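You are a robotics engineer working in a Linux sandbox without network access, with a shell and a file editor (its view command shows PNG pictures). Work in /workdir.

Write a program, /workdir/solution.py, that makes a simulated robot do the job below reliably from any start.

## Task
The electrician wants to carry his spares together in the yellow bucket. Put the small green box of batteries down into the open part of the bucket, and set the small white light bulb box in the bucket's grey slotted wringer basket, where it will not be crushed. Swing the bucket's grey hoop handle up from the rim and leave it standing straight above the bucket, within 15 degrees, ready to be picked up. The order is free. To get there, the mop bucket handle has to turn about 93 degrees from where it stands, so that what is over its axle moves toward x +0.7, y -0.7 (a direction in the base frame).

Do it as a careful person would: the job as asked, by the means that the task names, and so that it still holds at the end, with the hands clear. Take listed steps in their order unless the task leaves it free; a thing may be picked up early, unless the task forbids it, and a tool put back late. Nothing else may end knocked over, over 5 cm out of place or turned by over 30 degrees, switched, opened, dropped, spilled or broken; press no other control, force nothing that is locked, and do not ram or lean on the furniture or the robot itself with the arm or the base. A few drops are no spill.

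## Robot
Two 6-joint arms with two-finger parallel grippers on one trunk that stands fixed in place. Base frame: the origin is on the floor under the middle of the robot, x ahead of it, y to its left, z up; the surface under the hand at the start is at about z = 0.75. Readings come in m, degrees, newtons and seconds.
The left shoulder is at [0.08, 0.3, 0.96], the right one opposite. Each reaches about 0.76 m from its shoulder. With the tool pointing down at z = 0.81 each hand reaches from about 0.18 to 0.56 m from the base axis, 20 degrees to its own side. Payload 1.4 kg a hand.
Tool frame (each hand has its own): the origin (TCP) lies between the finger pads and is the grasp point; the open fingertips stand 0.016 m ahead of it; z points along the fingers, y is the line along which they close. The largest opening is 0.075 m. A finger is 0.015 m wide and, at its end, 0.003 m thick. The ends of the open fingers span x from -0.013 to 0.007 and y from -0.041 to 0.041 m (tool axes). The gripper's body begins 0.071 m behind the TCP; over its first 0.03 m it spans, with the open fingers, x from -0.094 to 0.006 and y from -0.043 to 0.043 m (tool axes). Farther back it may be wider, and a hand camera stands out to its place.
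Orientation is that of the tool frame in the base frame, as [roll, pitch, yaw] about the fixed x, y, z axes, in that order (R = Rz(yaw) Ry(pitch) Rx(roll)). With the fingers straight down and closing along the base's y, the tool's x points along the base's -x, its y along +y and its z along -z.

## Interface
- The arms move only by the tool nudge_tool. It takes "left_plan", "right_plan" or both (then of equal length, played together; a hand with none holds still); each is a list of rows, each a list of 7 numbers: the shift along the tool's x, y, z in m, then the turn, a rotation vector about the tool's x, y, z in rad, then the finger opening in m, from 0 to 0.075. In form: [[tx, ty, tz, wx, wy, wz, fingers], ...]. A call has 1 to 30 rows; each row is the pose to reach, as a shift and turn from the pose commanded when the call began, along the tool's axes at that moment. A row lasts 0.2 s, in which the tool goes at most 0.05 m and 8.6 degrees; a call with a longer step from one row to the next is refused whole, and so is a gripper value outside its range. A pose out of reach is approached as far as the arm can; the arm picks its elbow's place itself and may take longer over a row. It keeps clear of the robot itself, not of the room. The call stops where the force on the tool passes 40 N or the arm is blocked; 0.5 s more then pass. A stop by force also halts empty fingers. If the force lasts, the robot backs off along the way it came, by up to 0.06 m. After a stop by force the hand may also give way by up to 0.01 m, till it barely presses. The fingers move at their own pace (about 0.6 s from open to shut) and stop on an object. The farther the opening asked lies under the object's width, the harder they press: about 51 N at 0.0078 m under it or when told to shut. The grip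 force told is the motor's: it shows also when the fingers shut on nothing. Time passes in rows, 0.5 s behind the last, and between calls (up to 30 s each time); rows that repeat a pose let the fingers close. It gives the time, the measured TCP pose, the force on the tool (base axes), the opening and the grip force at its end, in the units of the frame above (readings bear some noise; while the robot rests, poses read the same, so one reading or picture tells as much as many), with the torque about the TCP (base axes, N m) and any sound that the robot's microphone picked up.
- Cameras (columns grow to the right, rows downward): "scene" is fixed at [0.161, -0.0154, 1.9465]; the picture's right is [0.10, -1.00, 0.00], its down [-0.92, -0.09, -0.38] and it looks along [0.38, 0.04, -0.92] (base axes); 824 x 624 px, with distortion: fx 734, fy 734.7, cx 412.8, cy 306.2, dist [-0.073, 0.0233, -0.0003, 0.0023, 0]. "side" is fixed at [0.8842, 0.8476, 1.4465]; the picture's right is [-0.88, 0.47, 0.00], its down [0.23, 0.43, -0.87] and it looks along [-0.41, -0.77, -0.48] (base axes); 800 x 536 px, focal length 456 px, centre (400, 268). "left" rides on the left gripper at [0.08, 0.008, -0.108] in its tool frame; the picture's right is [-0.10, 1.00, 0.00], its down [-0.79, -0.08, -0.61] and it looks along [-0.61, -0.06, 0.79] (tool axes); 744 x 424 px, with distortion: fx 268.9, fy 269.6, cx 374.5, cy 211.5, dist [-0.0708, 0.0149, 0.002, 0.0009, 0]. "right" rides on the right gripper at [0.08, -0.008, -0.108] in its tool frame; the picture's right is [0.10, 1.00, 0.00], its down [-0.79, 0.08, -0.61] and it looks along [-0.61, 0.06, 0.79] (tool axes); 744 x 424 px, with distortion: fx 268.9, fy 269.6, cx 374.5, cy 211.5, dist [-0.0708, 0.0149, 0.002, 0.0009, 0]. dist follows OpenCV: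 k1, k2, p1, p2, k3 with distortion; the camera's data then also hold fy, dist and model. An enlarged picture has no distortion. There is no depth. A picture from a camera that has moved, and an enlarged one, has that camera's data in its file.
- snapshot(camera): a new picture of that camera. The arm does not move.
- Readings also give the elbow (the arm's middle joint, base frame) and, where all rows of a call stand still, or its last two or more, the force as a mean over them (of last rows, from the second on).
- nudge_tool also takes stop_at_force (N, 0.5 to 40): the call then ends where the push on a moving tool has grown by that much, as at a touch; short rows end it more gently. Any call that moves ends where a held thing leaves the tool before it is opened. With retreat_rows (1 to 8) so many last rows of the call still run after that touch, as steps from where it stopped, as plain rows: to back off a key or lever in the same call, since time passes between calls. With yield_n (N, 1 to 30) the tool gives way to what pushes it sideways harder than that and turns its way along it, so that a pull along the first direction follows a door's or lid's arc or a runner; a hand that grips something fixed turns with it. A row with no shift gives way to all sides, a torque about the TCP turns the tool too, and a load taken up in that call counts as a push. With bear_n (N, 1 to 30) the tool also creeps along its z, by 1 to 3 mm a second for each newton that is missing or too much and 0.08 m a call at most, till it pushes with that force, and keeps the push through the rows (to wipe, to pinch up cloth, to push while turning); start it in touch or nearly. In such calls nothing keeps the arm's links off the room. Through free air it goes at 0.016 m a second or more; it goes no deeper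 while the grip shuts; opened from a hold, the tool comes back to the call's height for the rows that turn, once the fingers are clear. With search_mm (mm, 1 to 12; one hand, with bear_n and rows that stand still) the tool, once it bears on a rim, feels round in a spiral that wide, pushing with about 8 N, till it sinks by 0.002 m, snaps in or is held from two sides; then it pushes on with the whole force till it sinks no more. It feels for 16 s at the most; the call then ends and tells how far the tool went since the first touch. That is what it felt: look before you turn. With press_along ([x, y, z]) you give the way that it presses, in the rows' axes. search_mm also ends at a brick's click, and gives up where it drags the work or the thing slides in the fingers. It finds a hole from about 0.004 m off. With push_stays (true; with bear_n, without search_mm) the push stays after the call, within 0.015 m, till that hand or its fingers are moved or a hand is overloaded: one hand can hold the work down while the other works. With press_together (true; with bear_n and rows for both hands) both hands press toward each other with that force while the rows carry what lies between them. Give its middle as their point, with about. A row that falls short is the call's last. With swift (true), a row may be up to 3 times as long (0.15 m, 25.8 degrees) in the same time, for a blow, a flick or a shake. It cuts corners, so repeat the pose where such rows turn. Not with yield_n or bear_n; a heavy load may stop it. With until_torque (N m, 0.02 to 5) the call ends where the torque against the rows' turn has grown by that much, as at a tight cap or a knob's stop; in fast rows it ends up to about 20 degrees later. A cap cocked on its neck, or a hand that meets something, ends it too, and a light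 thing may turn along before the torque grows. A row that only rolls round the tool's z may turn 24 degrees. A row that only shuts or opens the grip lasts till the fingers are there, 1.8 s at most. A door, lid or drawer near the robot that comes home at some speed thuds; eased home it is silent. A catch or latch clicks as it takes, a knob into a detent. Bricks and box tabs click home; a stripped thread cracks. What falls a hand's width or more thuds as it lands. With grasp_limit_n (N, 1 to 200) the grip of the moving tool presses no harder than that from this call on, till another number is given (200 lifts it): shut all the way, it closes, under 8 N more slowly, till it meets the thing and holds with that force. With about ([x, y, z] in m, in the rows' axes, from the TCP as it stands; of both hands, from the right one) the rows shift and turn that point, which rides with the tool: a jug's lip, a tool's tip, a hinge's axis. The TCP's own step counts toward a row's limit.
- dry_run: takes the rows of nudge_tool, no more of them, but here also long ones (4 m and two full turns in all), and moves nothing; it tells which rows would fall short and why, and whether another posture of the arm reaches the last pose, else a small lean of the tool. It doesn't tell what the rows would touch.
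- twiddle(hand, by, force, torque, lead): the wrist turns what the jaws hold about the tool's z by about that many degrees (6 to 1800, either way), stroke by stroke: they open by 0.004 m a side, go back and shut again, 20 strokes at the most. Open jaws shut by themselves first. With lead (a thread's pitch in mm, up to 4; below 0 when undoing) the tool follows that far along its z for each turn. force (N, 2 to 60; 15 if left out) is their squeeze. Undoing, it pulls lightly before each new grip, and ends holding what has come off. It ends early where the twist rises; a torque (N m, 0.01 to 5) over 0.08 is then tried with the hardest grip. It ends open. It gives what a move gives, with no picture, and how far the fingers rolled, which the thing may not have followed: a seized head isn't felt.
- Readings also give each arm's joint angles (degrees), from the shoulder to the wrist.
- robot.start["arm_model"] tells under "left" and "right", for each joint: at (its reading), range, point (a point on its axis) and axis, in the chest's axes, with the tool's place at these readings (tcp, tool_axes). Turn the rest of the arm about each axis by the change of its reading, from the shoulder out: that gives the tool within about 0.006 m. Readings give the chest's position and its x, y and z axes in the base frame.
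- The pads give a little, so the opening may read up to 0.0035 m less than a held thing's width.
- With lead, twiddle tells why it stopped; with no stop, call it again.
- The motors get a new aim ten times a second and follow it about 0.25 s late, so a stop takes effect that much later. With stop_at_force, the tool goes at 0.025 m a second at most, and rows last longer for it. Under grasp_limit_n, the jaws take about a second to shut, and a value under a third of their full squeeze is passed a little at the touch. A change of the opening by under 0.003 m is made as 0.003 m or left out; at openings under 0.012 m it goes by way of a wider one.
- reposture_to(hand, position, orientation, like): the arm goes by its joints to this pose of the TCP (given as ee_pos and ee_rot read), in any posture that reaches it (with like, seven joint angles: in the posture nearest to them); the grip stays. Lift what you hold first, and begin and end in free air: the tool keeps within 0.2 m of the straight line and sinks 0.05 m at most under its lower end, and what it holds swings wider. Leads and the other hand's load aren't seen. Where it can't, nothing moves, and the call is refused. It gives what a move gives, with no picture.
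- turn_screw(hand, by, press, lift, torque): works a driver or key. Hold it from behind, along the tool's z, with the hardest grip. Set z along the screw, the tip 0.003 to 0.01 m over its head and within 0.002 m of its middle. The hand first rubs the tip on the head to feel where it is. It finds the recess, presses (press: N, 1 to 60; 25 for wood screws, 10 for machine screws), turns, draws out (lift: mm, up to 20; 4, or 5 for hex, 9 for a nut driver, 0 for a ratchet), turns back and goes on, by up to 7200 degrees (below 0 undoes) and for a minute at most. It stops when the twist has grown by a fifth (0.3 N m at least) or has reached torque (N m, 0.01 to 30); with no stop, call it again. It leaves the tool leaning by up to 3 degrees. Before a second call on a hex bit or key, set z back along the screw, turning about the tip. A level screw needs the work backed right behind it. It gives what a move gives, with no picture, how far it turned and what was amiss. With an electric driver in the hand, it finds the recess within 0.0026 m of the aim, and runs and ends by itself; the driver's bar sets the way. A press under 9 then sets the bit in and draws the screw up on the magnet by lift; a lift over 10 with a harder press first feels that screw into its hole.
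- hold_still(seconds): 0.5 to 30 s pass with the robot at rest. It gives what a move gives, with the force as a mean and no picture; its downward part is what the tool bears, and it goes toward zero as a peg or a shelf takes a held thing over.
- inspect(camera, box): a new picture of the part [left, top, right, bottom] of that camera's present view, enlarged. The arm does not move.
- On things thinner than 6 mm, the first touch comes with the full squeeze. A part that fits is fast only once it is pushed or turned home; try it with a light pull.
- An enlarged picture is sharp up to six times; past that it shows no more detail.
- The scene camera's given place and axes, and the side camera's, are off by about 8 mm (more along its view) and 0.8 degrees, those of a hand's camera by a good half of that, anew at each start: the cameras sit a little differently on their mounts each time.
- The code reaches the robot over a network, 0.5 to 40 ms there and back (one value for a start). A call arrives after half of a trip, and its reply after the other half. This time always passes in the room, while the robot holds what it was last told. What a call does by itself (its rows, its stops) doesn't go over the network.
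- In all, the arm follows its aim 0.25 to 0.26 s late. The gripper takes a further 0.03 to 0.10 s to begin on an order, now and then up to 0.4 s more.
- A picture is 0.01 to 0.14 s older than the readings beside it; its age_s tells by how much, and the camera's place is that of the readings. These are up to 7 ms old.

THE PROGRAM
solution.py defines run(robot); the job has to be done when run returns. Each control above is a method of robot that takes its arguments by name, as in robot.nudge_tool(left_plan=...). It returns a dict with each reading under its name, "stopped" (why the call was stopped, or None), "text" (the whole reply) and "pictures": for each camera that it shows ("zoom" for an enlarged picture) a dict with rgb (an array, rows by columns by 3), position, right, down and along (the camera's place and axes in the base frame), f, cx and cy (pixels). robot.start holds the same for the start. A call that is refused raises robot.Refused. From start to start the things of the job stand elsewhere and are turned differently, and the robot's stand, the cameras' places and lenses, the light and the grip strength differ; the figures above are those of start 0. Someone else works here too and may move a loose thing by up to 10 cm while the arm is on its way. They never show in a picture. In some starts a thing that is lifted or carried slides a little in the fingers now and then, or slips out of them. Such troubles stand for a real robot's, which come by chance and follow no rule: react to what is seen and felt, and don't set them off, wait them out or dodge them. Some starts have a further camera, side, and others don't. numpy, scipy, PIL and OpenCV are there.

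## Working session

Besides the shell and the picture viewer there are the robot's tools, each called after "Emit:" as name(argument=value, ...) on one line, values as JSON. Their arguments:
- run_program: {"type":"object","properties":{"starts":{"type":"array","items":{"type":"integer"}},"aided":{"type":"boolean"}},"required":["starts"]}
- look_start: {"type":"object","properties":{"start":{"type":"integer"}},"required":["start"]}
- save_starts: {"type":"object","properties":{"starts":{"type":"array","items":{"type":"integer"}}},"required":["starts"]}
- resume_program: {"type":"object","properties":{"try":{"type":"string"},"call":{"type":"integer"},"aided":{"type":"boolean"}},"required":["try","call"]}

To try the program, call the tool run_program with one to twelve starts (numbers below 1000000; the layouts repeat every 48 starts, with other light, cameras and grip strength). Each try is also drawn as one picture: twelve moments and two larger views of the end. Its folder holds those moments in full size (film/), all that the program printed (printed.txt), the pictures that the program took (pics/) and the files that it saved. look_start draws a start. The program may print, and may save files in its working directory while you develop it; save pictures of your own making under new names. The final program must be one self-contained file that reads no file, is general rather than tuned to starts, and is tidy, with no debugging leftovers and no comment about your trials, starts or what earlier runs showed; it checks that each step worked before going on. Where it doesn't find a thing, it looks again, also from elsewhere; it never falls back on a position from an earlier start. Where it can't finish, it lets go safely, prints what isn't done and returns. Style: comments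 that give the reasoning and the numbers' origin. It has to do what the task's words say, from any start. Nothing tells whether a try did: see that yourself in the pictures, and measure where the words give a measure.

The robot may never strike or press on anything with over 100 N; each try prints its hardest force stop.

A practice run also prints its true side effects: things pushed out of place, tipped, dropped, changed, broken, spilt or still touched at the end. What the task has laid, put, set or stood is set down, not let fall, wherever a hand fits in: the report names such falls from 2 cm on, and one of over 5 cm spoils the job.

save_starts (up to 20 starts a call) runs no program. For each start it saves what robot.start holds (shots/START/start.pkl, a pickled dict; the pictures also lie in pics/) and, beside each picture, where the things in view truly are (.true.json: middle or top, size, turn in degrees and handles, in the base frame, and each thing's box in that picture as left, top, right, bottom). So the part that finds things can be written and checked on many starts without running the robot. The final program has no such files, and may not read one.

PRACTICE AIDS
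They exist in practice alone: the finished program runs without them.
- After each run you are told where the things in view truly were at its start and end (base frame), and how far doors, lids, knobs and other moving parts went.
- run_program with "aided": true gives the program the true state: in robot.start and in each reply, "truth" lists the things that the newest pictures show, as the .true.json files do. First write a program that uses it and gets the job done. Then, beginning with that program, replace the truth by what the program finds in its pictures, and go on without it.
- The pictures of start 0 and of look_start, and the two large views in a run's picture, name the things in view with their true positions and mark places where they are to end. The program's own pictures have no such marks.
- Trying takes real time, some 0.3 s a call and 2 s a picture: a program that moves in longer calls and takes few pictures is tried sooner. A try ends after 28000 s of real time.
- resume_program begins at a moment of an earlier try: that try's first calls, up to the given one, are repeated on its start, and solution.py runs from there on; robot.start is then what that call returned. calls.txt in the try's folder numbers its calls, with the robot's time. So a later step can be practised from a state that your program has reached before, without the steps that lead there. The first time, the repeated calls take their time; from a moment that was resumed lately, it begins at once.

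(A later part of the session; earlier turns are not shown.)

```bash
cd /workdir/dev; cat src/e_body.py src/f_plan.py
```

```text
# ---------------------------------------------------------------- the arm's build
# Joints q are the six that move, from the shoulder out; side is +1 for the left arm and -1 for
# the right. Lengths and ranges are those of robot.start["arm_model"].

UPPER_ARM, FOREARM, WRIST, HAND = 0.264, (-0.06, 0, 0.245), 0.0739, (0.044, 0, 0.1665)
# The ranges less a few degrees. The elbow is straight at 14 degrees, where the arm cannot be steered,
# and from 164 degrees on the hand may meet the upper arm.
LOW, HIGH = np.array([-80, -85, 22, -86, 5, -115]), np.array([80, 115, 165, 86, 175, 115])


def shoulder(side):
    return np.array([0.06, 0.3 * side, 0.96])


def links(q, side):
    """The frames of the forearm's end, the wrist and the tool, for joints q or an array of them."""
    q = np.moveaxis(q, -1, 0)
    forearm = (pose(shoulder(side)) @ turn("z", -side * q[0]) @ shift(x=0.02) @ turn("y", q[1])
               @ shift(z=UPPER_ARM) @ turn("y", q[2]) @ pose(FOREARM))
    wrist = forearm @ turn("y", q[3]) @ shift(z=WRIST)
    return forearm, wrist, wrist @ turn("x", side * (90 - q[4])) @ turn("z", -side * q[5]) @ pose(HAND)


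def forward(q, side):
    return links(q, side)[2]


def joints_for(tool, side):
    """The joints that give a tool pose; if it is too far, those of the straight arm."""
    wrist = apply(tool, np.negative(HAND)) - shoulder(side)
    swing = heading(wrist)
    m = (turn("z", -swing) @ tool)[:3, :3]
    pitch = np.arctan2(m[0, 2], m[2, 2]) % (2 * np.pi)
    out, up = np.hypot(*wrist[:2]) - 0.02 - WRIST * np.sin(pitch), wrist[2] - WRIST * np.cos(pitch)
    lower = np.linalg.norm(FOREARM)
    bend = np.arccos(np.clip((out ** 2 + up ** 2 - UPPER_ARM ** 2 - lower ** 2) / (2 * UPPER_ARM * lower), -1, 1))
    q2 = np.arctan2(out, up) - np.arctan2(lower * np.sin(bend), UPPER_ARM + lower * np.cos(bend))
    q3 = bend - np.arctan2(FOREARM[0], FOREARM[2])
    return np.degrees([-side * np.radians(swing), q2, q3, pitch - q2 - q3,
                       np.pi / 2 + side * np.arcsin(m[1, 2].clip(-1, 1)), -side * np.arctan2(m[1, 0], m[1, 1])])


def leeway(q):
    """Degrees from the nearest end of a joint's range; below zero if out of reach."""
    return np.minimum(q - LOW, HIGH - q).min(-1)


def within_range(q):
    """Joints in their ranges. If the elbow has to bend more, its neighbours keep the hand's way and lean."""
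    short = max(0, LOW[2] - q[2])
    return np.clip(q + short * np.array([0, -0.49, 1, -0.51, 0, 0]), LOW, HIGH)


def block(low, high, spacing):
    """Points on the surface of a box."""
    axes = [np.linspace(a, b, int(np.ceil((b - a) / spacing)) + 1) for a, b in zip(low, high)]
    points = np.array(list(product(*axes)))
    return points[((points == points.min(0)) | (points == points.max(0))).any(1)]


def tube(radius, low, high):
    """Points on a tube along z."""
    t = np.radians(np.arange(0, 360, 36))
    heights = np.linspace(low, high, int((high - low) / 0.02) + 1)
    return np.vstack([np.stack([radius * np.cos(t), radius * np.sin(t), z + 0 * t], 1) for z in heights])


# The task gives the fingertips and the gripper's plate; the rest is measured from pictures of the arm.
FINGER = np.array([(x, thick, z) for z, back, thick in ((0.016, -0.013, 0.003), (-0.018, -0.044, 0.009),
                                                        (-0.057, -0.094, 0.024)) for x in (back, 0.007)])
PALM = np.vstack([block((-0.094, -0.044, -0.09), (0.006, 0.044, -0.071), 0.03),
                  block((-0.094, -0.015, -0.115), (-0.07, 0.015, -0.1), 0.05),
                  tube(0.029, -0.197, -0.09) + [-0.044, 0, 0]])
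CAMERA = np.vstack([apply(shift(0.0885, 0.008, -0.119) @ turn("y", -37.7), block([-0.011] * 3, [0.011] * 3, 0.03)),
                    block((0, 0, -0.128), (0.075, 0.009, -0.12), 0.015)])
MOTORS = np.vstack([apply(turn("y", 90), tube(0.029, -0.088, -0.03)),
                    block((-0.088, -0.016, -0.045), (-0.03, 0.016, -0.044), 0.05),
                    apply(shift(z=-WRIST) @ turn("x", 90), tube(0.034, -0.045, 0.045))])
SLEEVE = block((-0.01, -0.03, -0.18), (0.028, 0.03, -0.03), 0.03)


def hand_points(side, opening):
    """Points on the hand in the tool frame; with no opening given, without the fingers."""
    fingers = [] if opening is None else [(FINGER + [0, opening / 2, 0]) * [1, sign, 1] for sign in (-1, 1)]
    return np.vstack([PALM, CAMERA * [1, side, 1], *fingers])


def body(q, side, hand):
    """Where the forearm, the wrist and the points hand of the tool frame are at joints q."""
    return np.concatenate([apply(frame, points) for frame, points in zip(links(q, side), (SLEEVE, MOTORS, hand))], -2)


def own_gap(points, side):
    """How far points are from the shoulder's motor and the beam under it, as dry_run maps them."""
    x, y, z = np.moveaxis(points - shoulder(side), -1, 0)
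    return np.minimum(np.sqrt(x ** 2 + y ** 2 + z.clip(0) ** 2) - 0.075, beyond_corner(x - 0.075, z + 0.06))


def told_mount(side):
    """A hand camera's pose in its tool frame, as the task gives it."""
    along = unit(np.array([-0.6092, -0.06 * side, 0.7908]))
    down = unit(np.cross(along, [-0.098 * side, 0.995, 0]))
    return pose((0.08, 0.008 * side, -0.108), np.stack([np.cross(down, along), down, along], 1))


class Fingers:
    """The outline of the open fingers as their own camera sees it: a target to calibrate that camera."""
    # Chains of corners, measured from many hand pictures: (x, distance outside the pad, z) in the
    # tool frame. The first chains belong to the finger away from the camera's side, the others to the near one.
    FAR = ([(.0058, .003, .016), (.0062, .0075, -.0121), (.0066, .0246, -.054), (.0067, .0246, -.0618)],
           [(.004, 0, .016), (-.0076, 0, .015), (-.0454, 0, -.0397)],
           [(.0006, -.0017, -.0711), (-.0009, -.0326, -.0703)])
    NEAR = ([(.0051, .0031, .016), (.006, .0073, -.0114), (.0053, .0237, -.0491), (.0039, .0249, -.0651)],
            [(-.0078, 0, .0158), (-.0411, 0, -.0378)],
            [(.0069, -.032, -.064), (.0069, -.013, -.0641)])

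    def __init__(self, side):
        chains = [(np.array(corners) + [0, OPEN / 2, 0]) * [1, sign * side, 1]
                  for sign, group in ((-1, self.FAR), (1, self.NEAR)) for corners in group]
        start, along = np.vstack([c[:-1] for c in chains]), np.vstack([np.diff(c, axis=0) for c in chains])
        self.along = along.repeat(8, 0)
        self.points = start.repeat(8, 0) + self.along * np.tile(np.linspace(0.12, 0.88, 8), len(start))[:, None]

    def outline(self, picture, view):
        here, ahead = (picture.project(apply(view, self.points + d * self.along)) for d in (0, 0.01))
        return self.points, unit(ahead - here)[:, ::-1] * [1, -1], np.zeros(len(here), bool)


def calibrated_mount(picture, side):
    """The camera's true pose in its tool frame, from a picture of the open fingers."""
    told = told_mount(side)
    spread = np.diag([0.003, 0.003, 0.006, 0.005, 0.005, 0.005]) ** 2  # a good half of the fixed cameras' error
    share, step, _ = fit(Fingers(side), picture, lambda x: inverse(told @ nudged(x)), np.zeros(6), spread, tries=3)
    return told @ nudged(step) if share > 0.5 else told


def hide_hand(picture, mount, opening):
    """Marks the part of a hand's picture that its own fingers and palm cover."""
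    finger = np.array([(.009, -.002, .019), (.009, .006, .019), (.009, .028, -.05), (.009, .028, -.075),
                       (-.012, -.002, .019), (-.09, -.002, -.06), (.009, -.002, -.075)]) + [0, opening / 2, 0]
    palm = [(.009, -.06, -.06), (.009, .06, -.06), (.02, .06, -.11), (.02, -.06, -.11)]
    for part in (finger, finger * [1, -1, 1], palm):
        picture.hide(apply(inverse(mount), part))


# ---------------------------------------------------------------- planning

OVER_ALL = 1.17  # at this height of the TCP, a box in the hand passes over the basket's rim, the highest thing about


def blend(count, fine):
    """The matrix that interpolates count rows to a path with fine steps from each to the next."""
    at = np.linspace(0, count - 1, (count - 1) * fine + 1)
    return (1 - np.abs(at[:, None] - np.arange(count))).clip(0)


def optimised(guess, cost, fine=1, stiffness=0.0):
    """The rows of joints near guess for which the cost along their path, and its length, are least.

    cost gives one value for each pose of the path, whatever the other poses are.
    """
    scale = np.array([1.0, 1.5, 3, 3, 2, 4])  # degrees that move the hand about alike
    probes = np.vstack([np.zeros(6), 0.01 * np.diag(scale)])[:, None]
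    between = blend(len(guess), fine)

    def value_and_slope(flat):
        x = flat.reshape(-1, 6)
        values = cost(between @ x * scale + probes) / fine
        strides = np.diff(x, axis=0)
        pull = np.diff(np.pad(strides, ((1, 1), (0, 0))), axis=0)
        slope = between.T @ (values[1:] - values[0]).T / 0.01 - 2 * stiffness * pull
        return values[0].sum() + stiffness * (strides ** 2).sum(), slope.ravel()

    # Ten degrees of the elbow's range and four of the others' stay free for sag and friction.
    low, high = (LOW + [4, 4, 10, 4, 4, 4]) / scale, (HIGH - 4) / scale
    start = np.clip(guess / scale, low, high)
    bounds = np.stack([np.maximum(start - 9, low).ravel(), np.minimum(start + 9, high).ravel()], 1)
    found = minimize(value_and_slope, start.ravel(), jac=True, method="L-BFGS-B", bounds=bounds, options={"maxiter": 80})
    return found.x.reshape(-1, 6) * scale


def least(lengths):
    """The minimum, rounded off over a millimetre so that it has a slope everywhere."""
    lowest = lengths.min(-1)
    return lowest - 0.001 * np.log(np.exp((lowest[..., None] - lengths) / 0.001).sum(-1))


class Berth:
    """A place in the bucket's frame for the middle of a box's lower end, on a floor.

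    The box may be off by give (x, y) and lean by lean degrees at little cost. The fingers open by slack to let go.
    """

    def __init__(self, spot, give, lean, slack, inside):
        self.spot, self.give, self.lean, self.slack, self.inside = np.array(spot), give, lean, slack, inside


# The middle of the basket's floor.
IN_BASKET = Berth((BASKET, 0, BASKET_FLOOR), give=(0.01, 0.01), lean=0, slack=0.016, inside=False)
# The middle of the open part, as near as the hand gets. The battery box comes down on its end, and from
# a lean of 37 degrees on it would topple.
IN_OPEN_PART = Berth((0.09, 0, BUCKET_FLOOR), give=(0.01, 0.025), lean=24, slack=0.007, inside=True)


def descent(arm, berth, guess):
    """A path of joints near the tool poses guess that lowers the arm's box to a berth, and its least clearance.

    Arm and box keep as far from the bucket as they can.
    """
    side, scene, load = arm.side, arm.scene, arm.box.surface(arm.load)
    hand, into = np.vstack([hand_points(side, arm.width + berth.slack), load]), inverse(scene.bucket)
    heights = np.linspace(1.07, berth.spot[2], 5 * len(guess) - 4)
    upward = (guess[-1] @ arm.load)[2, :3]
    k = np.abs(upward).argmax()

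    def cost(q):
        points = apply(into, body(q, side, hand))
        gap, lowest = least(bucket_gap(points, scene.hoop, berth.inside)), least(points[..., -len(load):, 2])
        total = ((0.03 - gap).clip(0) / 0.008) ** 3 + ((lowest - heights) / 0.004) ** 2
        end = into @ forward(q[..., -1, :], side) @ arm.load
        foot = end[..., :2, 3] - np.sign(upward[k]) * arm.box.size[k] / 2 * end[..., :2, k]
        askew = (np.linalg.norm(end[..., :2, k], axis=-1) - np.sin(np.radians(berth.lean))).clip(0)
        total[..., -1] += 5 * ((((foot - berth.spot[:2]) / berth.give) ** 2).sum(-1) + (askew / 0.07) ** 2)
        return total

    path = optimised(nearest(scene.bucket @ guess, side), cost, fine=5, stiffness=0.1)
    points = apply(into, body(blend(len(path), 10) @ path, side, hand))
    return path, bucket_gap(points, scene.hoop, berth.inside).min()


def nearest(tools, side):
    """The joints that come nearest to each of the tool poses, with 0.1 m of the hand's axes counted in."""
    return optimised(np.array([joints_for(tool, side) for tool in tools]),
                     lambda q: (((forward(q, side) - tools)[..., :3, :] * [10, 10, 10, 100]) ** 2).sum((-1, -2)))


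def above(q, side):
    """Joints that hold the tool high over its place at q, drawn in and leaned no more than its reach asks."""
    tool = forward(q, side)
    out = turn("z", heading(tool[:3, 3] - shoulder(side)))
    options = []
    for back, lean in product((0.02, 0.06, 0.1, 0.14, 0.18), range(0, 61, 10)):
        place = shift(*tool[:2, 3], OVER_ALL) @ out @ shift(x=-back) @ turn("y", -lean) @ inverse(out)
        raised = joints_for(place @ pose(rotation=tool[:3, :3]), side)
        options.append((100 * back + lean / 3 + 5 * max(0, 10 - leeway(raised)), raised))
    return cheapest(options)


def clear(q, side, hand, scene, gap):
    """Whether the arm keeps off the table and the robot, and by gap off the bucket, at all the rows of joints q."""
    points = body(q, side, hand)
    return (points[..., 2].min() > TABLE + 0.005 and own_gap(points, side).min() > 0.012
            and bucket_gap(apply(inverse(scene.bucket), points), scene.hoop).min() > gap)


def drawn_back(tool, up, back):
    return shift(z=up) @ tool @ shift(z=-back)


def first_feasible(options, side, scene, opening, gap=0.012):
    """Of the options (cost, tool poses), the cheapest poses that the arm reaches and that are clear; or None."""
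    hand = hand_points(side, opening)
    for _, tools in sorted(options, key=lambda option: option[0]):
        q = np.array([joints_for(tool, side) for tool in tools])
        if leeway(q).min() > 5 and clear(q, side, hand, scene, gap):
            return tools
    return None


def view_of_box(at, side, scene):
    """A tool pose from which the hand's camera sees a box at pose at, beyond the fingertips; or None."""
    middle = at[:3, 3]
    options = [(abs(aside) + abs(tilt - 45) + 300 * far,
                [pointing(middle, heading(middle - shoulder(side)) + aside, tilt) @ shift(z=-far)])
               for aside, tilt, far in product((0, -20, 20, -40, 40), range(5, 66, 10), (0.15, 0.25, 0.35, 0.45))]
    return (first_feasible(options, side, scene, OPEN, gap=0.03) or [None])[0]


def view_of_bucket(side, scene, aside, roll):
    """A tool pose from which the hand's camera looks into the bucket from about 0.35 m; or None."""
    middle = apply(scene.bucket, (0, 0, 1.0))
    options = [(tilt, [pointing(middle, heading(middle - shoulder(side)) + aside, tilt, roll) @ shift(0.017, 0, -0.238)])
               for tilt in range(40, 71, 5)]
    return (first_feasible(options, side, scene, OPEN) or [None])[0]


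def grasp_of_box(box, at, side, scene, gap=0.012, firm=True):
    """Tool poses (before, around) to take a box at pose at by its near upper end; or None.

    The fingers square up a box that they take a little askew. If the hold need not be firm enough to carry
    it, they may come in as far askew as their opening lets them, and catch just the end's farther corner.
    """
    upright = np.abs(at[2, :3]).argmax()
    radial = heading(at[:3, 3] - shoulder(side))
    holds, most = (box.holds, 15) if firm else ([*box.holds, (0.005, 0.018), (0.005, 0.004)], 48)
    options = []
    for (across, along), sign in product(permutations({0, 1, 2} - {upright}), (1, -1)):
        way, width = heading(sign * at[:3, along]), box.size[across]
        end = standing((*at[:2, 3], way)) @ shift(-box.size[along] / 2, 0, at[2, 3] + box.size[upright] / 2)
        for (rank, (inset, depth)), skew in product(enumerate(holds), range(-most, most + 1, 3)):
            # The fingertips stand 0.018 m beyond the TCP: they pass that corner by bite, and enclose span of the box.
            sin, cos = np.sin(np.radians(abs(skew))), np.cos(np.radians(skew))
            bite = inset + 0.018 - width / 2 * sin
            span, aside = (width + bite * sin) / cos, abs(wrap(way + skew - radial))
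            if bite < 0.008 or span > OPEN - 0.007 or aside > 100:
                continue
            place = apply(end @ turn("z", skew), (inset, np.sign(skew) * (width * cos - span) / 2, -depth))
            for tilt in box.tilts:
                tool = pointing(place, way + skew, tilt)
                cost = abs(tilt - box.tilt) / 8 + (skew / 10) ** 2 + 2 * rank + aside / 30
                # Close to the shoulder there is no room behind the hand, so it comes from above.
                options += [(cost, [drawn_back(tool, 0.015, 0.07), tool]), (cost + 0.3, [drawn_back(tool, 0.06, 0.01), tool])]
    return first_feasible(options, side, scene, OPEN, gap)


def twist_of_box(box, at, side, scene):
    """Tool poses that catch a box at pose at and turn it on the table, its length toward the shoulder; or None.

    A box near the end of the arm's reach is also drawn nearer: by little and partly toward
    the bucket, since the table's edge may be close.
    """
    grasp = grasp_of_box(box, at, side, scene, firm=False)
    if grasp is None:
        return None
    middle = at[:3, 3]
    out, from_bucket = ((middle - place) * [1, 1, 0] for place in (shoulder(side), scene.bucket[:3, 3]))
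    nearer = -unit(unit(out) + unit(from_bucket)) * np.clip(np.linalg.norm(out) - 0.705, 0, 0.03)
    aside = wrap(heading(grasp[1][:3, 2]) - heading(out))
    options = [(-share, grasp + [pose(middle + t * nearer) @ turn("z", -t * aside) @ pose(-middle) @ grasp[1]
                                 for t in np.linspace(0, share, 6)[1:]]) for share in (1.0, 0.7)]
    return first_feasible(options, side, scene, OPEN)


def squared_up(at, tool):
    """The pose in the tool frame of a box that stood at pose at, once the shutting fingers have squared it up."""
    load = inverse(tool) @ at
    across = load[:3, np.abs(load[1, :3]).argmax()]
    load = nudged(np.r_[0, 0, 0, np.cross(across * np.sign(across[1]), (0, 1, 0))]) @ load
    load[1, 3] = 0
    return load


def standing_on_table(box, load, spot, side, scene):
    """The tool pose that stands a box, held at pose load, level on the table at spot, as the hand took it."""
    # Of the box's axes in the plane of the fingers, the one that points most nearly up with the tool at its usual tilt.
    up = pointing((0, 0, 0), 0, box.tilt)[2, :3] @ load[:3, :3]
    upright = np.abs(up).argmax()
    x, _, z = load[:3, upright] * np.sign(up[upright])
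    tilt, radial = np.degrees(np.arctan2(-x, -z)), heading(spot - shoulder(side))
    options = []
    for aside, flatter in product((-10, -5, 0), range(-20, 21, 2)):
        tool = pointing((0, 0, 0), radial + side * aside, tilt + flatter)
        points = box.surface(tool @ load)
        tool = shift(*(spot[:2] - (tool @ load)[:2, 3]), TABLE - points[:, 2].min()) @ tool
        options.append((abs(flatter) + aside / 10, [tool]))
    return (first_feasible(options, side, scene, OPEN) or cheapest(options))[0]


def turning_push(box, at, side, scene):
    """Tool poses (view, before, way) that push a crosswise box at pose at round toward the line of reach; or None.

    The shut fingers push on the box's nearer end, from its middle on and drifting toward its near corner,
    where they have the most leverage. A model of a box that slides on its four corners gave this arc
    as one that turns it by 10 degrees less, with little regard to friction or to 0.01 m of error.
    """
    upright = np.abs(at[2, :3]).argmax()
    across, along = sorted({0, 1, 2} - {upright}, key=lambda k: box.size[k])
    radial = heading(at[:3, 3] - shoulder(side))
    askew = wrap(heading(at[:3, along]) - radial, 180)
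    if abs(askew) < 45:
        return None
    sense = -np.sign(askew)
    frame, pivot = standing((*at[:2, 3], radial + askew)), shift(0.03, 0.06 * sense)
    touch = np.array([-box.size[along] / 2, -sense * (box.size[across] / 2 - 0.018), at[2, 3] + 0.006])
    turns = turn("z", sense * np.linspace(0, np.clip(abs(askew) - 35, 25, 45), 5))
    tips = [apply(frame, touch + [-0.016, 0, 0]), *apply(frame @ pivot @ turns @ inverse(pivot), touch[None])[:, 0]]
    options = []
    # Rolled on its side, the hand can lie flat and reach far. Turned into the push, it touches with the fingertip only.
    for tilt, aside in product(range(40, 81, 5), range(0, 29, 4)):
        tools = [pointing(tip, radial - sense * aside, tilt, -90 * sense) @ shift(-0.006, 0, -0.016) for tip in tips]
        options.append((abs(tilt - 60) / 5 - aside, [drawn_back(tools[3], 0.03, 0.05), drawn_back(tools[0], 0.01, 0.04), *tools]))
    return first_feasible(options, side, scene, 0.0)


# The way down the open part, for the left arm and a bucket turned to it: the TCP in the bucket's frame, and
# azimuth, tilt and roll of the tool. It was found by maximising the clearance between the models above: the
# gripper's plate passes between basket and wall, then the hand turns in under the basket. It is refined in each run.
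WAY_DOWN = np.array([pointing(row[:3], *row[3:]) for row in (
    (0.121, -0.005, 1.138, 222, 41, -47), (0.124, -0.003, 1.115, 222, 37, -48), (0.122, 0.000, 1.090, 220, 33, -50),
    (0.115, 0.004, 1.066, 216, 29, -54), (0.107, 0.009, 1.041, 211, 26, -60), (0.100, 0.016, 1.015, 204, 23, -67),
    (0.078, 0.036, 0.990, 190, 22, -79), (0.073, 0.046, 0.963, 173, 23, -96), (0.058, 0.049, 0.933, 160, 27, -113),
    (0.048, 0.057, 0.904, 144, 27, -152), (0.041, 0.059, 0.873, 138, 25, -167), (0.037, 0.055, 0.848, 137, 23, -170),
    (0.038, 0.040, 0.830, 145, 18, -161))])
OVER_LIP = (0.03, 0.025)  # so far up and back from a pinch of the lip, the fingertips are 0.02 m clear of it
PIVOT = -0.037  # x in the bucket's frame of the point about which it turns when it is dragged sideways by its open end


def working_place(place):
    """The place to which the bucket is swung so that the left arm can reach down its open part.

    That way is widest with the bucket's x 140 degrees from the line of reach, and at most 0.575 m away.
    """
    pivot, middle = apply(standing(place), (PIVOT, 0, 0))[:2], place[:2]
    for _ in range(4):
        yaw = heading(middle - shoulder(1)[:2]) + 140
        ahead = turn("z", yaw)[:2, 0]
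        far = np.linalg.norm(pivot - PIVOT * ahead - shoulder(1)[:2])
        middle = pivot + (np.clip(1.2 * (far - 0.575), 0, 0.05) - PIVOT) * ahead
    return np.r_[middle, place[2] + wrap(yaw - place[2])]


def turned_to_left_arm(place):
    """Whether the way down the open part is still about 6 mm wide with the bucket at this place."""
    reach = place[:2] - shoulder(1)[:2]
    return abs(wrap(place[2] - heading(reach) - 141)) < 7 and np.linalg.norm(reach) < 0.625


def at_place(place, goal, distance, angle):
    return np.linalg.norm((place - goal)[:2]) < distance and abs(wrap(place[2] - goal[2])) < angle


def swing_route(start, goal):
    """Poses of the bucket from one place to another. It slides mostly while it is turned out, with room ahead."""
    first, last = (apply(standing(place), (PIVOT, 0, 0)) for place in (start, goal))
    turned = goal[2] - start[2]
    return np.array([pose(first + (last - first) * (t ** 3 if turned > 0 else 1 - (1 - t) ** 3))
                     @ turn("z", start[2] + t * turned) @ shift(x=-PIVOT) for t in np.linspace(0, 1, 9)])


def lip_pinch(route, side, hoop):
    """The tool pose in the bucket's frame that pinches the lip of the open end all along a route; or None."""
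    options = []
    for normal, tilt in product(range(0, 41, 3), range(50, 79, 3)):
        # The fingers lie along the lip where it faces that way, and reach 0.012 m down its sides.
        a, b = LIP[:2] - 0.0035
        t = np.arctan(b / a * np.tan(np.radians(normal)))
        pinch = pointing((a * np.cos(t), b * np.sin(t), LIP[2] + 0.002), normal - 90, tilt)
        tools = np.concatenate([route @ pinch, drawn_back(route[[0, -1]] @ pinch, *OVER_LIP)])
        free = leeway(np.array([joints_for(tool, side) for tool in tools])).min()
        if free > 2 and bucket_gap(apply(pinch, hand_points(side, None)), hoop).min() > 0.008:
            options.append((3 * max(0, 12 - free) + abs(normal - 15) / 5 + abs(tilt - 60) / 2, pinch))
    return cheapest(options)


def along_hoop(scene, side, first, last, radius, opening=0.0):
    """Tool poses that lead the lower fingertip round the hoop's axle, at radius, from one angle to another.

    The fingers lie over and under the hoop's top, and point at the axle as far as the arm's reach lets them.
    """
    angles = np.linspace(first, last, int(abs(first - last) / 8) + 2)
    tops = [apply(hoop_frame(angle), (0, radius, 0)) for angle in angles]
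    options = [(steepest, [scene.bucket @ pointing(top, -90, np.clip(angle, steepest, 88), -90) @ shift(0, -opening / 2, -0.016)
                           for top, angle in zip(tops, angles)]) for steepest in range(60, 89, 4)]
    return cheapest((cost + 5 * max(0, 12 - min(leeway(joints_for(tool, side)) for tool in tools)), tools)
                    for cost, tools in options)
```

```bash
cd /workdir/dev; cat src/g_scene.py
```

```text
# ---------------------------------------------------------------- what the robot knows

class Trouble(Exception):
    """A step has not come out as it should."""


class Scene:
    """One Gaussian belief about each arm's joint offsets, the scene camera's error and the bucket's place.

    The hands lie degrees from where they are read because each joint's zero is off. Every picture of
    the bucket tells of these offsets too, so after a few views a hand finds it within 2 mm or so.
    """
    PARTS = {"left": slice(0, 6), "right": slice(6, 12), "scene": slice(12, 18), "bucket": slice(18, 21)}
    # What the offsets do not explain of a camera's pose: 1.5 mm and 0.3 degrees, anew in each picture.
    VIEW_NOISE = np.diag([0.0015] * 3 + [0.005] * 3) ** 2

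    def __init__(self):
        joints = [0.6, 0.6, 0.6, 2, 2, 2]  # degrees: some mm at the shoulder, and the task's 2 to 6 at the hand
        camera = [0.004, 0.004, 0.009, 0.007, 0.007, 0.007]  # the task's 8 mm and 0.8 degrees, shared among the axes
        self.mean, self.cov = np.zeros(21), np.diag(joints + joints + camera + [1, 1, 180]) ** 2
        self.hoop = HOOP_AT_REST

    def __getitem__(self, part):
        return self.mean[self.PARTS[part]].copy()

    @property
    def bucket(self):
        return standing(self["bucket"])

    def loosen(self, part, spread):
        self.cov[self.PARTS[part], self.PARTS[part]] += np.diag(spread) ** 2

    def expect_bucket(self, place, spread):
        k = self.PARTS["bucket"]
        self.mean[k], self.cov[k], self.cov[:, k] = place, 0, 0
        self.loosen("bucket", spread)

    def with_bucket_at(self, place):
        other = Scene()
        other.mean[self.PARTS["bucket"]] = place
        return other

    def fixed_picture(self, data):
        told = told_pose(data)
        return Picture(data, lambda x: told @ nudged(x[self.PARTS["scene"]]), fixed=True)

    def camera(self, picture):
        return picture.camera(self.mean)

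    def measure_bucket(self, picture):
        """Learns from a picture of the bucket, and tells whether it shows the bucket about as believed."""
        def view_of(x):
            return inverse(picture.camera(x) @ nudged(x[-6:])) @ standing(x[self.PARTS["bucket"]])

        # A true fit has 0.6 to 0.9 of its outline on edges, and a little less in a hand's poorest views.
        share, mean, cov = fit(bucket_shape(self.hoop), picture, view_of, np.r_[self.mean, np.zeros(6)],
                               block_diag(self.cov, self.VIEW_NOISE), wanted=0.6)
        if share < (0.55 if picture.fixed else 0.45):
            return False
        self.mean, self.cov = mean[:-6], cov[:-6, :-6]
        return True

    def hide_bucket(self, picture):
        faces, _ = bucket_shape(self.hoop).draw(picture, inverse(self.camera(picture)) @ self.bucket)
        picture.hidden[faces >= 0] = 1
        return picture


# ---------------------------------------------------------------- an arm

NO_FORCE = np.zeros(3)
PARKED = np.array([-25.0, -10, 90, 50, 90, 0])  # high, and turned out of the scene camera's view of the table


def strides(path, side):
    """The length of each step of a path of joints. 170 degrees of the tool, or 300 of a joint, count as a metre."""
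    tools = forward(path, side)
    cosine = ((tools[1:, :3, :3] * tools[:-1, :3, :3]).sum((1, 2)) - 1) / 2
    return np.maximum.reduce([np.linalg.norm(np.diff(tools[:, :3, 3], axis=0), axis=1),
                              np.degrees(np.arccos(cosine.clip(-1, 1))) / 170, np.abs(np.diff(path, axis=0)).max(1) / 300])


def paced(path, side, pace):
    """Rows along a path of joints at pace m a row. Three rows to start and to stop keep the soft joints from swinging."""
    fine = blend(len(path), 20) @ path
    along = np.r_[0, strides(fine, side).cumsum()]
    rows = np.arange(int(along[-1] / pace) + 4) + 0.5
    speed = np.minimum(3, np.minimum(rows, rows[::-1]))
    return np.stack([np.interp(speed.cumsum() / speed.sum() * along[-1], along, q) for q in fine.T], 1)


class Arm:
    """Moves one arm by its true joints, making up for its offsets, its friction and its sag."""
    # Both are measured from how far the joints stay behind their aims: moving freely, and bearing a known weight.
    FRICTION = np.array([0.23, 0.0, 0.42, 0.4, 0.38, 0.32])  # degrees
    LOAD_FRICTION = np.array([0, 1.75, 0, 0, 0, 0])  # degrees more for each m by which the wrist stands out
    SOFTNESS = np.array([0.3, 0.3, 0.85, 3.3, 3.3, 3.3])  # degrees for each N m

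    def __init__(self, robot, name, scene):
        self.robot, self.name, self.scene, self.side = robot, name, scene, 1 if name == "left" else -1
        self.mount = calibrated_mount(Picture(robot.start["pictures"][name]), self.side)
        self.opening = OPEN
        self.widths = None  # the range of openings in which the fingers hold what they have gripped
        self.box, self.load = None, None  # the box in the hand, and its pose in the tool frame
        self.force = self.exerted = NO_FORCE  # what the tool is to exert in the next move, and did in the last
        self.way_in = []  # joints by which the hand came into a narrow place, and by which it has to leave
        self.take(robot.start)
        self.aim, self.lead = self.read, np.zeros(6)
        self.adrift = False  # after a stop the robot sets its own aim, which is then only roughly known

    def take(self, reply):
        rotation = Rotation.from_euler("xyz", reply[f"{self.name}_ee_rot"], degrees=True).as_matrix()
        self.read = joints_for(pose(reply[f"{self.name}_ee_pos"], rotation), self.side)
        self.width = reply[f"{self.name}_grip_width"]

    @property
    def joints(self):
        return self.read + self.scene[self.name]

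    @property
    def tool(self):
        return forward(self.joints, self.side)

    @property
    def hand(self):
        """Points on the hand and on the box in it, in the tool frame."""
        return np.vstack([hand_points(self.side, self.width)] + ([self.box.surface(self.load)] if self.box else []))

    def look(self):
        """A picture from the hand. It also shows how a held box lies in the fingers now."""
        data = self.robot.snapshot(camera=self.name)["pictures"][self.name]
        read, part = self.read, Scene.PARTS[self.name]
        picture = Picture(data, lambda x: forward(read + x[part], self.side) @ self.mount)
        hide_hand(picture, self.mount, self.width)
        if self.box:
            self.load = self.box.in_hand(picture, self.mount, self.load)
            picture.hide(self.box.surface(inverse(self.mount) @ self.load, 0.002))
        return picture

    def send(self, aims, **options):
        """Plays rows of joint aims; raises Trouble if the arm is stopped or loses what it holds."""
        path = np.vstack([self.aim, aims])
        # A row may be 0.05 m and 8.6 degrees, and a call may have 30 rows.
        aims = np.vstack([np.linspace(a, b, int(far / 0.047) + 2)[1:]
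                          for a, b, far in zip(path, path[1:], strides(path, self.side))])
        for part in np.split(aims, range(30, len(aims), 30)):
            back = inverse(forward(self.aim, self.side))
            rows = [[*map(float, step_of(back @ tool)), float(self.opening)] for tool in forward(part, self.side)]
            reply = self.robot.nudge_tool(**{f"{self.name}_plan": rows}, **options)
            self.take(reply)
            self.aim, short = part[-1], "out of reach" in reply["text"]
            if reply["stopped"] or short:
                self.aim, self.lead, self.exerted, self.adrift = self.read, np.zeros(6), NO_FORCE, True
            if self.widths and not self.widths[0] < self.width < self.widths[1]:
                self.widths, self.box, self.force = None, None, NO_FORCE
                raise Trouble(f"the {self.name} hand lost its hold")
            if reply["stopped"] or short:
                raise Trouble(f"the {self.name} arm was stopped: {reply['stopped'] or 'out of reach'}")

    def follow(self, path, pace, free=True):
        """Moves along a path of joints at pace m a row.

        The aims lead each joint by its friction, and by as much as it yields to the force on the tool.
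        After a move through free air, the height that is missing corrects the force that bears the hand up.
        """
        rows, aims, before = paced(np.vstack([self.joints, path]), self.side, pace), [], self.joints
        for k, q in enumerate(rows):
            out = np.hypot(*(links(q, self.side)[1][:3, 3] - shoulder(self.side))[:2])
            friction = self.FRICTION + self.LOAD_FRICTION * max(out, 0.2)
            self.lead = np.clip(self.lead + 8 * (q - before), -friction, friction)
            places = forward(np.vstack([q, q + np.degrees(1e-4) * np.eye(6)]), self.side)[:, :3, 3]
            force = self.exerted + (self.force - self.exerted) * min(1, (k + 1) / 4)
            torques = (places[1:] - places[0]) / 1e-4 @ force
            aims.append(within_range(q - self.scene[self.name] + self.lead + self.SOFTNESS * torques))
            before = q
        self.exerted = self.force
        self.send(aims)
        if free:
            # The hand sinks by up to 8 mm for each N, so this makes up for about half of what is missing.
            self.force = self.force + 70 * np.clip(places[0, 2] - self.tool[2, 3], -0.008, 0.008) * UP

    def line(self, *targets, pace=0.02, free=True):
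        """Moves the tool straight to each of the poses in turn."""
        path, start = [], self.tool
        for target in targets:
            count, step = int(apart(start, target)[0] / 0.02) + 1, step_of(inverse(start) @ target)
            path += [joints_for(start @ nudged(step * (k + 1) / count), self.side) for k in range(count)]
            start = target
        self.follow(path, pace, free)

    def reach(self, target, within=0.004, pace=0.02):
        """Moves straight to a pose and trims what is left; tells by how much it is off in the end."""
        for _ in range(3):
            self.line(target, pace=pace)
            off = apart(self.tool, target)[0]
            if off < within or off > 0.015:  # so far off, the hand has met something
                break
        return off

    def back_off(self, steps):
        self.follow(self.way_in[::-1][:steps], 0.02, free=False)
        del self.way_in[-steps:]

    def withdraw(self):
        """Leaves a narrow place by the way it came."""
        while self.way_in:
            self.back_off(5)

    def travel(self, tool):
        """Goes to a pose of the tool: directly if that is near and clear, else above all that stands on the table."""
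        self.withdraw()
        ends = [self.joints, joints_for(tool, self.side)]
        direct = apart(self.tool, tool)[0] < 0.2 and clear(np.linspace(*ends, 12), self.side, self.hand, self.scene, 0.012)
        over = [above(q, self.side) for q in ends if not direct and forward(q, self.side)[2, 3] < OVER_ALL - 0.04]
        self.follow(over + ends[1:], 0.035 if self.box else 0.044)
        if self.adrift:
            self.restate_aim()

    def restate_aim(self):
        """Tells the robot its aim outright, as rows can only tell changes of it. The hand has to be in free air."""
        aim, self.adrift = forward(self.aim, self.side), False
        angles = Rotation.from_matrix(aim[:3, :3]).as_euler("xyz", degrees=True)
        self.take(self.robot.reposture_to(hand=self.name, position=aim[:3, 3].tolist(), orientation=angles.tolist(),
                                          like=np.insert(self.aim, 2, 0).tolist()))

    def park(self):
        if np.abs(self.joints - PARKED).max() > 8:
            self.travel(forward(PARKED, self.side))

    def relax(self):
        """Aims at where the arm is, so that it does not spring away when it lets go of what has held it back."""
        self.lead = np.zeros(6)
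        for _ in range(3):
            if np.abs(self.aim - self.read).max() > 1:
                self.send(np.linspace(self.aim, within_range(self.read), 4)[1:])

    def grip(self, force, narrowest, widest):
        """Shuts the fingers, and tells whether they hold a thing of the right width."""
        self.opening = 0.0
        self.send([self.aim], grasp_limit_n=force)
        if self.width >= widest:  # the gripper may start late, and still be on its way
            self.send([self.aim] * 3)
        self.widths = (narrowest, widest) if narrowest < self.width < widest else None
        return self.widths is not None

    def open(self, opening):
        self.widths, self.box, self.force = None, None, NO_FORCE
        if opening != self.opening:
            self.opening = min(opening, OPEN)
            self.send([self.aim])

    def let_go(self, opening, up, back):
        """Opens the fingers and draws them back. If that is cut short, the next travel begins with it."""
        self.way_in = [joints_for(drawn_back(self.tool, up, back), self.side)]
        self.open(opening)
        self.withdraw()

    def set_down(self, tool, opening):
        """Lets go of the box where it is believed to touch down: after aiming 6 mm lower, with its weight given up."""
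        self.force = NO_FORCE
        self.line(shift(z=-0.006) @ tool, pace=0.005, free=False)
        self.open(opening)
```

```bash
cd /workdir/dev; cat src/h_job.py
```

```text
# ---------------------------------------------------------------- the job

FORK = 0.025  # an opening at which the hoop's band lies loosely between the fingers


class Job:
    """The steps of the job. Each may be begun again after a Trouble, from whatever state that has left."""

    def __init__(self, robot):
        self.robot, self.scene = robot, Scene()
        self.left, self.right = self.arms = [Arm(robot, name, self.scene) for name in ("left", "right")]
        self.home = None  # the bucket's place before it was swung
        self.seen = {}  # each box's pose when it was last seen on the table
        self.hoop_radius = 0.1455  # of the fingertips on the lying hoop: midway between the lip and the band's edge

    # ------------------------------------------------------------ looking

    def overview(self):
        """A picture from the scene camera, with the arms marked as covering it."""
        picture = self.scene.fixed_picture(self.robot.snapshot(camera="scene")["pictures"]["scene"])
        for arm in self.arms:
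            picture.hide(apply(inverse(self.scene.camera(picture)), body(arm.joints, arm.side, arm.hand)))
        return picture

    def pictures_from_above(self):
        """Yields pictures of the table: from the scene camera with the arms out of its way, then from the hands."""
        for arm in self.arms:
            arm.park()
        yield self.overview()
        for arm in self.arms:
            for swing in (0, 35):
                arm.travel(forward(np.array([swing, 0, 70, 65, 90, 0]), arm.side))
                yield arm.look()
            arm.park()

    def find_bucket(self):
        """Finds the bucket wherever it stands, and returns the picture that shows it."""
        scene = self.scene
        for picture in self.pictures_from_above():
            believed, guess = scene["bucket"], bucket_guess(picture, scene.camera(picture))
            guess[2] = believed[2] + wrap(guess[2] - believed[2])
            for place in (guess, believed):
                scene.expect_bucket(place, (0.02, 0.02, 12))
                if scene.measure_bucket(picture):
                    return picture
        raise Trouble("the bucket is not to be seen")

    def glance(self, arm):
        """Measures the bucket from a hand, and tells whether it showed as believed.

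        The joints' offsets change a little with posture and load, so the newest view is given more weight.
        """
        self.scene.loosen(arm.name, (0.08, 0.1, 0.1, 0.2, 0.2, 0.2))
        self.scene.loosen("bucket", (0.001, 0.001, 0.3))
        return self.scene.measure_bucket(arm.look())

    def confirm_bucket(self, arm):
        if not self.glance(arm):
            raise Trouble("the bucket is not where it was")

    def calibrate(self):
        """Shows each hand the bucket in postures that differ enough to tell its joints' offsets apart."""
        self.find_bucket()
        for arm, views in ((self.left, ((20, 0), (0, 0), (-22, -60))), (self.right, ((0, 0), (22, 60)))):
            for aside, roll in views:
                view = view_of_bucket(arm.side, self.scene, aside, roll)
                if view is not None:
                    arm.travel(view)
                    self.confirm_bucket(arm)
            arm.park()

    def sighting(self, box, arm, picture, least=LIKE):
        """The pose at which a picture best shows the box on the table in the arm's reach, or None."""
        camera = self.scene.camera(self.scene.hide_bucket(picture))
        found = box.candidates(picture, camera, shoulder(arm.side), 0.85)
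        if picture.fixed:
            found = self.enlarged(box, picture, [at[:3, 3] for _, at in found])
        return cheapest((-likeness, at) for likeness, at in found if likeness > least)

    def sightings(self, box, arm):
        """Yields poses at which the box seems to stand, looking again and from elsewhere for each."""
        for picture in self.pictures_from_above():
            at = self.sighting(box, arm, picture)
            if at is not None:
                yield at

    def enlarged(self, box, picture, places):
        """The box's likeliest poses in enlarged parts of the scene camera's picture, round four places at most."""
        found = []
        for _ in range(4):
            if not places or any(likeness > SURE for likeness, _ in found):
                break
            middle = picture.project(apply(inverse(self.scene.camera(picture)), places[0]))
            low = np.clip(middle - [80, 60], 0, np.array(picture.size[::-1]) - [161, 121]).astype(int)
            reply = self.robot.inspect(camera="scene", box=[int(v) for v in (*low, *(low + [160, 120]))])
            zoom = self.scene.fixed_picture(reply["pictures"]["zoom"])
            found += box.candidates(zoom, self.scene.camera(zoom), places[0], 0.03)
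            places = [place for place in places if np.linalg.norm(place - places[0]) > 0.03]
        return found

    def see_box(self, box, arm, believed):
        picture = self.scene.hide_bucket(arm.look())
        return box.close_up(picture, self.scene.camera(picture), believed)

    def find_box(self, box, arm):
        """The box's pose as the arm's camera sees it from near by: where it was seen last, or else anywhere."""
        arm.open(OPEN)
        last = [self.seen.pop(box)] if box in self.seen else []
        for guess in chain(last, islice(self.sightings(box, arm), 1), self.sightings(box, arm)):
            view = view_of_box(guess, arm.side, self.scene)
            if view is not None:
                arm.travel(view)
                at = self.see_box(box, arm, guess)
                if at is not None:
                    self.seen[box] = at
                    return at
        raise Trouble(f"the {box.name} is not to be seen on the table")

    # ------------------------------------------------------------ the boxes

    def handle(self, box, arm, at, lift=True):
        """Lifts the box off the table if it can and may, or else turns it so that it can be taken."""
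        def plan(at):
            ways = [(self.lift, grasp_of_box)] * lift + [(self.twist, twist_of_box), (self.push, turning_push)]
            inward = unit((shoulder(arm.side) - at[:3, 3]) * [1, 1, 0])
            # How far the box is may be judged 0.012 m too high, so it is not given up before that has been tried.
            for nearer, (act, planner) in product((0, 0.006, 0.012), ways):
                tools = planner(box, pose(nearer * inward) @ at, arm.side, self.scene)
                if tools is not None:
                    return act, tools
            raise Trouble(f"the {box.name} is out of reach")

        arm.travel(plan(at)[1][0])
        before, at = at, self.see_box(box, arm, at)
        if at is None or apart(before, at)[0] > 0.02:
            return  # it has been moved meanwhile
        act, tools = plan(at)
        arm.reach(tools[0])
        arm.way_in = [arm.joints]
        act(box, arm, at, tools[1:])

    def lift(self, box, arm, at, tools):
        width = box.size[np.abs(tools[0][:3, 1] @ at[:3, :3]).argmax()]
        if arm.reach(tools[0], within=0.006, pace=0.012) < 0.012 and arm.grip(box.force, width - 0.008, width + 0.005):
            arm.box, arm.load, arm.force, arm.way_in = box, squared_up(at, arm.tool), box.weight * UP, []
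            arm.line(drawn_back(arm.tool, 0.05, 0.01), pace=0.01)
        else:
            arm.let_go(OPEN, 0.03, 0.04)

    def twist(self, box, arm, at, tools):
        if (arm.reach(tools[0], within=0.006, pace=0.012) < 0.012
                and arm.grip(0.6 * box.force, box.size.min() - 0.008, OPEN - 0.005)):
            arm.line(*tools[1:], pace=0.012, free=False)
        arm.let_go(OPEN, 0.03, 0.04)

    def push(self, box, arm, at, tools):
        arm.open(0.0)
        arm.line(*tools[:2], pace=0.015)
        # Pushed off its middle, the box slides at about a third of its weight.
        arm.force = box.weight / 3 * unit((tools[-1] - tools[1])[:3, 3])
        arm.line(*tools[2:], pace=0.006, free=False)
        arm.let_go(0.0, 0.04, 0.04)

    def pick(self, box, arm):
        for _ in range(6):
            self.handle(box, arm, self.find_box(box, arm))
            if arm.box:
                return
        raise Trouble(f"the {box.name} could not be taken")

    def put_back(self, arm):
        """Stands the held box where it was taken, lying along the arm's reach, and lets go."""
        arm.look()
        tool = standing_on_table(arm.box, arm.load, self.seen[arm.box][:3, 3], arm.side, self.scene)
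        arm.travel(shift(z=0.03) @ tool)
        arm.reach(shift(z=0.008) @ tool, pace=0.01)
        arm.set_down(tool, OPEN)
        arm.line(drawn_back(arm.tool, 0.015, 0.07))

    def line_up_battery(self):
        """Sees to it that the battery box can be taken also when the bucket has been swung toward it."""
        swung = self.scene.with_bucket_at(working_place(self.scene["bucket"]))
        for _ in range(5):
            at = self.find_box(BATTERY, self.left)
            if grasp_of_box(BATTERY, at, self.left.side, swung, gap=0.03):  # the swing ends 0.02 m off at the most
                return
            self.handle(BATTERY, self.left, at, lift=False)

    def lower(self, arm, berth, guess):
        """Sets the held box down in the bucket by a way near the tool poses guess, and withdraws."""
        scene, box = self.scene, arm.box
        arm.travel(forward(nearest(scene.bucket @ guess[:1], arm.side)[0], arm.side))
        self.confirm_bucket(arm)
        path, clearance = descent(arm, berth, guess)
        if clearance < -0.003:  # the soft arm gives way by so much at 1 N or so
            raise Trouble(f"there is no room to lower the {box.name}")
        way = inverse(scene.bucket) @ forward(path, arm.side)
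        for k, leg in enumerate(np.split(way, range(3, len(way), 2))):
            if k in (1, 2):  # while the camera still sees the rim
                self.glance(arm)
            tools = scene.bucket @ leg
            joints = [joints_for(tool, arm.side) for tool in tools]
            arm.follow(joints, 0.014)
            if apart(arm.tool, tools[-1])[0] > 0.005:
                arm.line(tools[-1])
            height = box.surface(arm.tool @ arm.load)[:, 2].min() - berth.spot[2]
            if apart(arm.tool, tools[-1])[0] > 0.012 and height > 0.015:
                raise Trouble(f"the hand is held up {height:.3f} m over the floor")
            arm.way_in += joints
        at = box.settled(tools[-1] @ arm.load)
        arm.set_down(tools[-1], arm.width + berth.slack)
        arm.back_off(4)
        picture = arm.look()
        seen = box.close_up(picture, scene.camera(picture), at, berth.spot[2])
        arm.withdraw()
        if seen is None:  # in the bucket's shade it may not show, so the table has the last word
            if self.sighting(box, arm, next(self.pictures_from_above()), SURE) is not None:
                raise Trouble(f"the {box.name} is on the table, not in the bucket")

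    def stow_bulb(self):
        arm = self.right
        if not arm.box:
            self.pick(BULB, arm)
        radial = heading(apply(self.scene.bucket, IN_BASKET.spot) - shoulder(arm.side)) - self.scene["bucket"][2]
        self.lower(arm, IN_BASKET, np.array([pointing((BASKET, 0, z), radial, BULB.tilt) for z in np.linspace(1.15, 0.99, 7)]))

    def stow_battery(self):
        arm = self.left
        self.right.park()
        if not turned_to_left_arm(self.scene["bucket"]):
            if arm.box:
                self.put_back(arm)
            self.line_up_battery()
            self.home = self.scene["bucket"] if self.home is None else self.home
            self.swing(working_place(self.scene["bucket"]), turned_to_left_arm)
        if not arm.box:
            self.pick(BATTERY, arm)
        self.lower(arm, IN_OPEN_PART, WAY_DOWN)

    # ------------------------------------------------------------ the bucket

    def swing(self, goal, good):
        """Drags the bucket by the lip of its open end toward the place goal, until good(its place)."""
        arm, scene = self.left, self.scene
        for _ in range(3):
            if good(scene["bucket"]):
                return
            pinch = lip_pinch(swing_route(scene["bucket"], goal), arm.side, scene.hoop)
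            if pinch is None:
                raise Trouble("the bucket's lip is out of reach")
            arm.open(0.055)
            arm.travel(drawn_back(scene.bucket @ pinch, 0.04, 0.04))
            self.confirm_bucket(arm)
            arm.reach(drawn_back(scene.bucket @ pinch, *OVER_LIP))
            try:
                if arm.reach(scene.bucket @ pinch, pace=0.012) < 0.01 and arm.grip(200, 0.007, 0.022):
                    self.drag(pinch, goal)
            finally:
                arm.relax()
                arm.let_go(0.055, 0.04, 0.025)
            scene.loosen("bucket", (0.01, 0.01, 4))
            if not scene.measure_bucket(self.overview()):
                self.find_bucket()
        if not good(scene["bucket"]):
            raise Trouble("the bucket does not follow the hand")

    def drag(self, pinch, goal):
        """Leads the pinched lip along the route, then beyond its end by what the bucket is seen to trail."""
        arm, scene, aim = self.left, self.scene, goal
        arm.line(*(swing_route(scene["bucket"], goal)[1:] @ pinch), pace=0.014, free=False)
        for left in (2, 1, 0):
            led = arm.tool @ inverse(pinch) @ shift(z=LIP[2])
            scene.expect_bucket((*led[:2, 3], goal[2] + wrap(heading(led[:3, 0]) - goal[2])), (0.02, 0.02, 8))
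            if not left or not scene.measure_bucket(self.overview()) or at_place(scene["bucket"], goal, 0.01, 3):
                break
            aim = aim + np.clip(goal - scene["bucket"], (-0.025, -0.025, -8), (0.025, 0.025, 8))
            arm.line(standing(aim) @ pinch, pace=0.01, free=False)

    def swing_back(self):
        # The task lets things end 0.05 m and 30 degrees from where they stood: half of that will do.
        if self.home is not None:
            self.swing(self.home, lambda place: at_place(place, self.home, 0.025, 10))

    # ------------------------------------------------------------ the hoop

    def survey(self):
        """Finds the bucket anew, and the angle of its hoop."""
        picture = self.find_bucket()
        angle = hoop_angle(picture, inverse(self.scene.camera(picture)) @ self.scene.bucket)
        self.scene.hoop = HOOP_AT_REST if angle > 65 else angle

    def lift_hoop(self):
        """Lifts the lying hoop by a third of its way, and leaves it resting on the lower fingertip."""
        arm, scene = self.left, self.scene

        def arc(first, last):
            return along_hoop(scene, arm.side, first, last, self.hoop_radius)

        arm.open(0.04)
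        arm.travel(arc(HOOP_AT_REST, 80)[0] @ shift(z=-0.06))
        self.confirm_bucket(arm)
        arm.reach(arc(HOOP_AT_REST, 80)[0] @ shift(z=-0.02))
        self.glance(arm)
        arm.way_in = [arm.joints]
        arm.reach(arc(HOOP_AT_REST, 80)[0], within=0.0025, pace=0.008)
        # The band lies under the lip and stands out by 0.012 m only, so the fingertips take just its edge.
        if not arm.grip(15, 0.003, 0.02):
            self.hoop_radius -= 0.003
            arm.open(0.04)
            raise Trouble("the fingertips missed the hoop")
        arm.line(*arc(HOOP_AT_REST, 80), pace=0.008, free=False)
        if apart(arm.tool, arc(80, 80)[0])[0] > 0.02:
            arm.line(arc(HOOP_AT_REST, 80)[0], pace=0.008, free=False)
            self.hoop_radius += 0.003
            arm.open(0.04)
            raise Trouble("the upper finger is caught under the lip")
        arm.way_in = []
        arm.line(*arc(80, 58), pace=0.01, free=False)
        arm.open(FORK)

    def push_hoop(self):
        """Pushes the hoop upright with one fingertip: a hold on the band would twist it and drag the bucket."""
        arm, scene = self.left, self.scene

        def arc(first):
            # The fingertip meets the middle of the band. It stops 3 degrees short, which is the band's own thickness.
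            return along_hoop(scene, arm.side, first, 3, HOOP[1] - 0.001, FORK)

        if scene.hoop > 65:
            self.lift_hoop()
            first = 62
        else:
            first = scene.hoop + 10
            arm.open(FORK)
            arm.travel(arc(first)[0] @ shift(z=-0.05))
        arm.line(*arc(first), pace=0.008, free=False)
        scene.hoop = 0
        arm.open(2 * FORK)  # this frees the band also if the fingertip has slipped under it
        arm.line(scene.bucket @ shift(0, 0.07, -0.01) @ inverse(scene.bucket) @ arm.tool, pace=0.012)

    def raise_hoop(self):
        # The task allows 15 degrees, and the scene camera tells the angle within 3.
        if self.scene.hoop > 10:
            self.push_hoop()
            self.survey()
        if abs(self.scene.hoop) > 10:
            raise Trouble(f"the hoop stands {self.scene.hoop:.0f} degrees from upright")

    # ------------------------------------------------------------ the whole

    def attempt(self, what, step, tries):
        """Tries a step until it works, and tells whether it did. The hands are empty afterwards."""
        for k in range(tries):
            try:
                if k:
                    self.survey()
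                step()
                return True
            except (Trouble, self.robot.Refused) as trouble:
                print(f"Trouble with {what}: {trouble}.")
        for arm in self.arms:
            if arm.box:
                try:
                    self.put_back(arm)
                except (Trouble, self.robot.Refused):
                    arm.open(OPEN)
        print(f"Not done: {what}.")
        return False

    def park(self):
        for arm in self.arms:
            arm.park()


def run(robot):
    job = Job(robot)
    if not job.attempt("finding the bucket, and so the whole job", job.calibrate, 3):
        return
    # The hoop comes last, since it stands in the way of the hands once it is up.
    done = [job.attempt("setting the bulb box in the basket", job.stow_bulb, 4),
            job.attempt("putting the battery box in the bucket", job.stow_battery, 5),
            job.attempt("turning the bucket back", job.swing_back, 2),
            job.attempt("raising the hoop", job.raise_hoop, 4),
            job.attempt("taking the hands away", job.park, 2)]
    if all(done):
        print("Done: both boxes are in the bucket and its hoop stands upright.")
```

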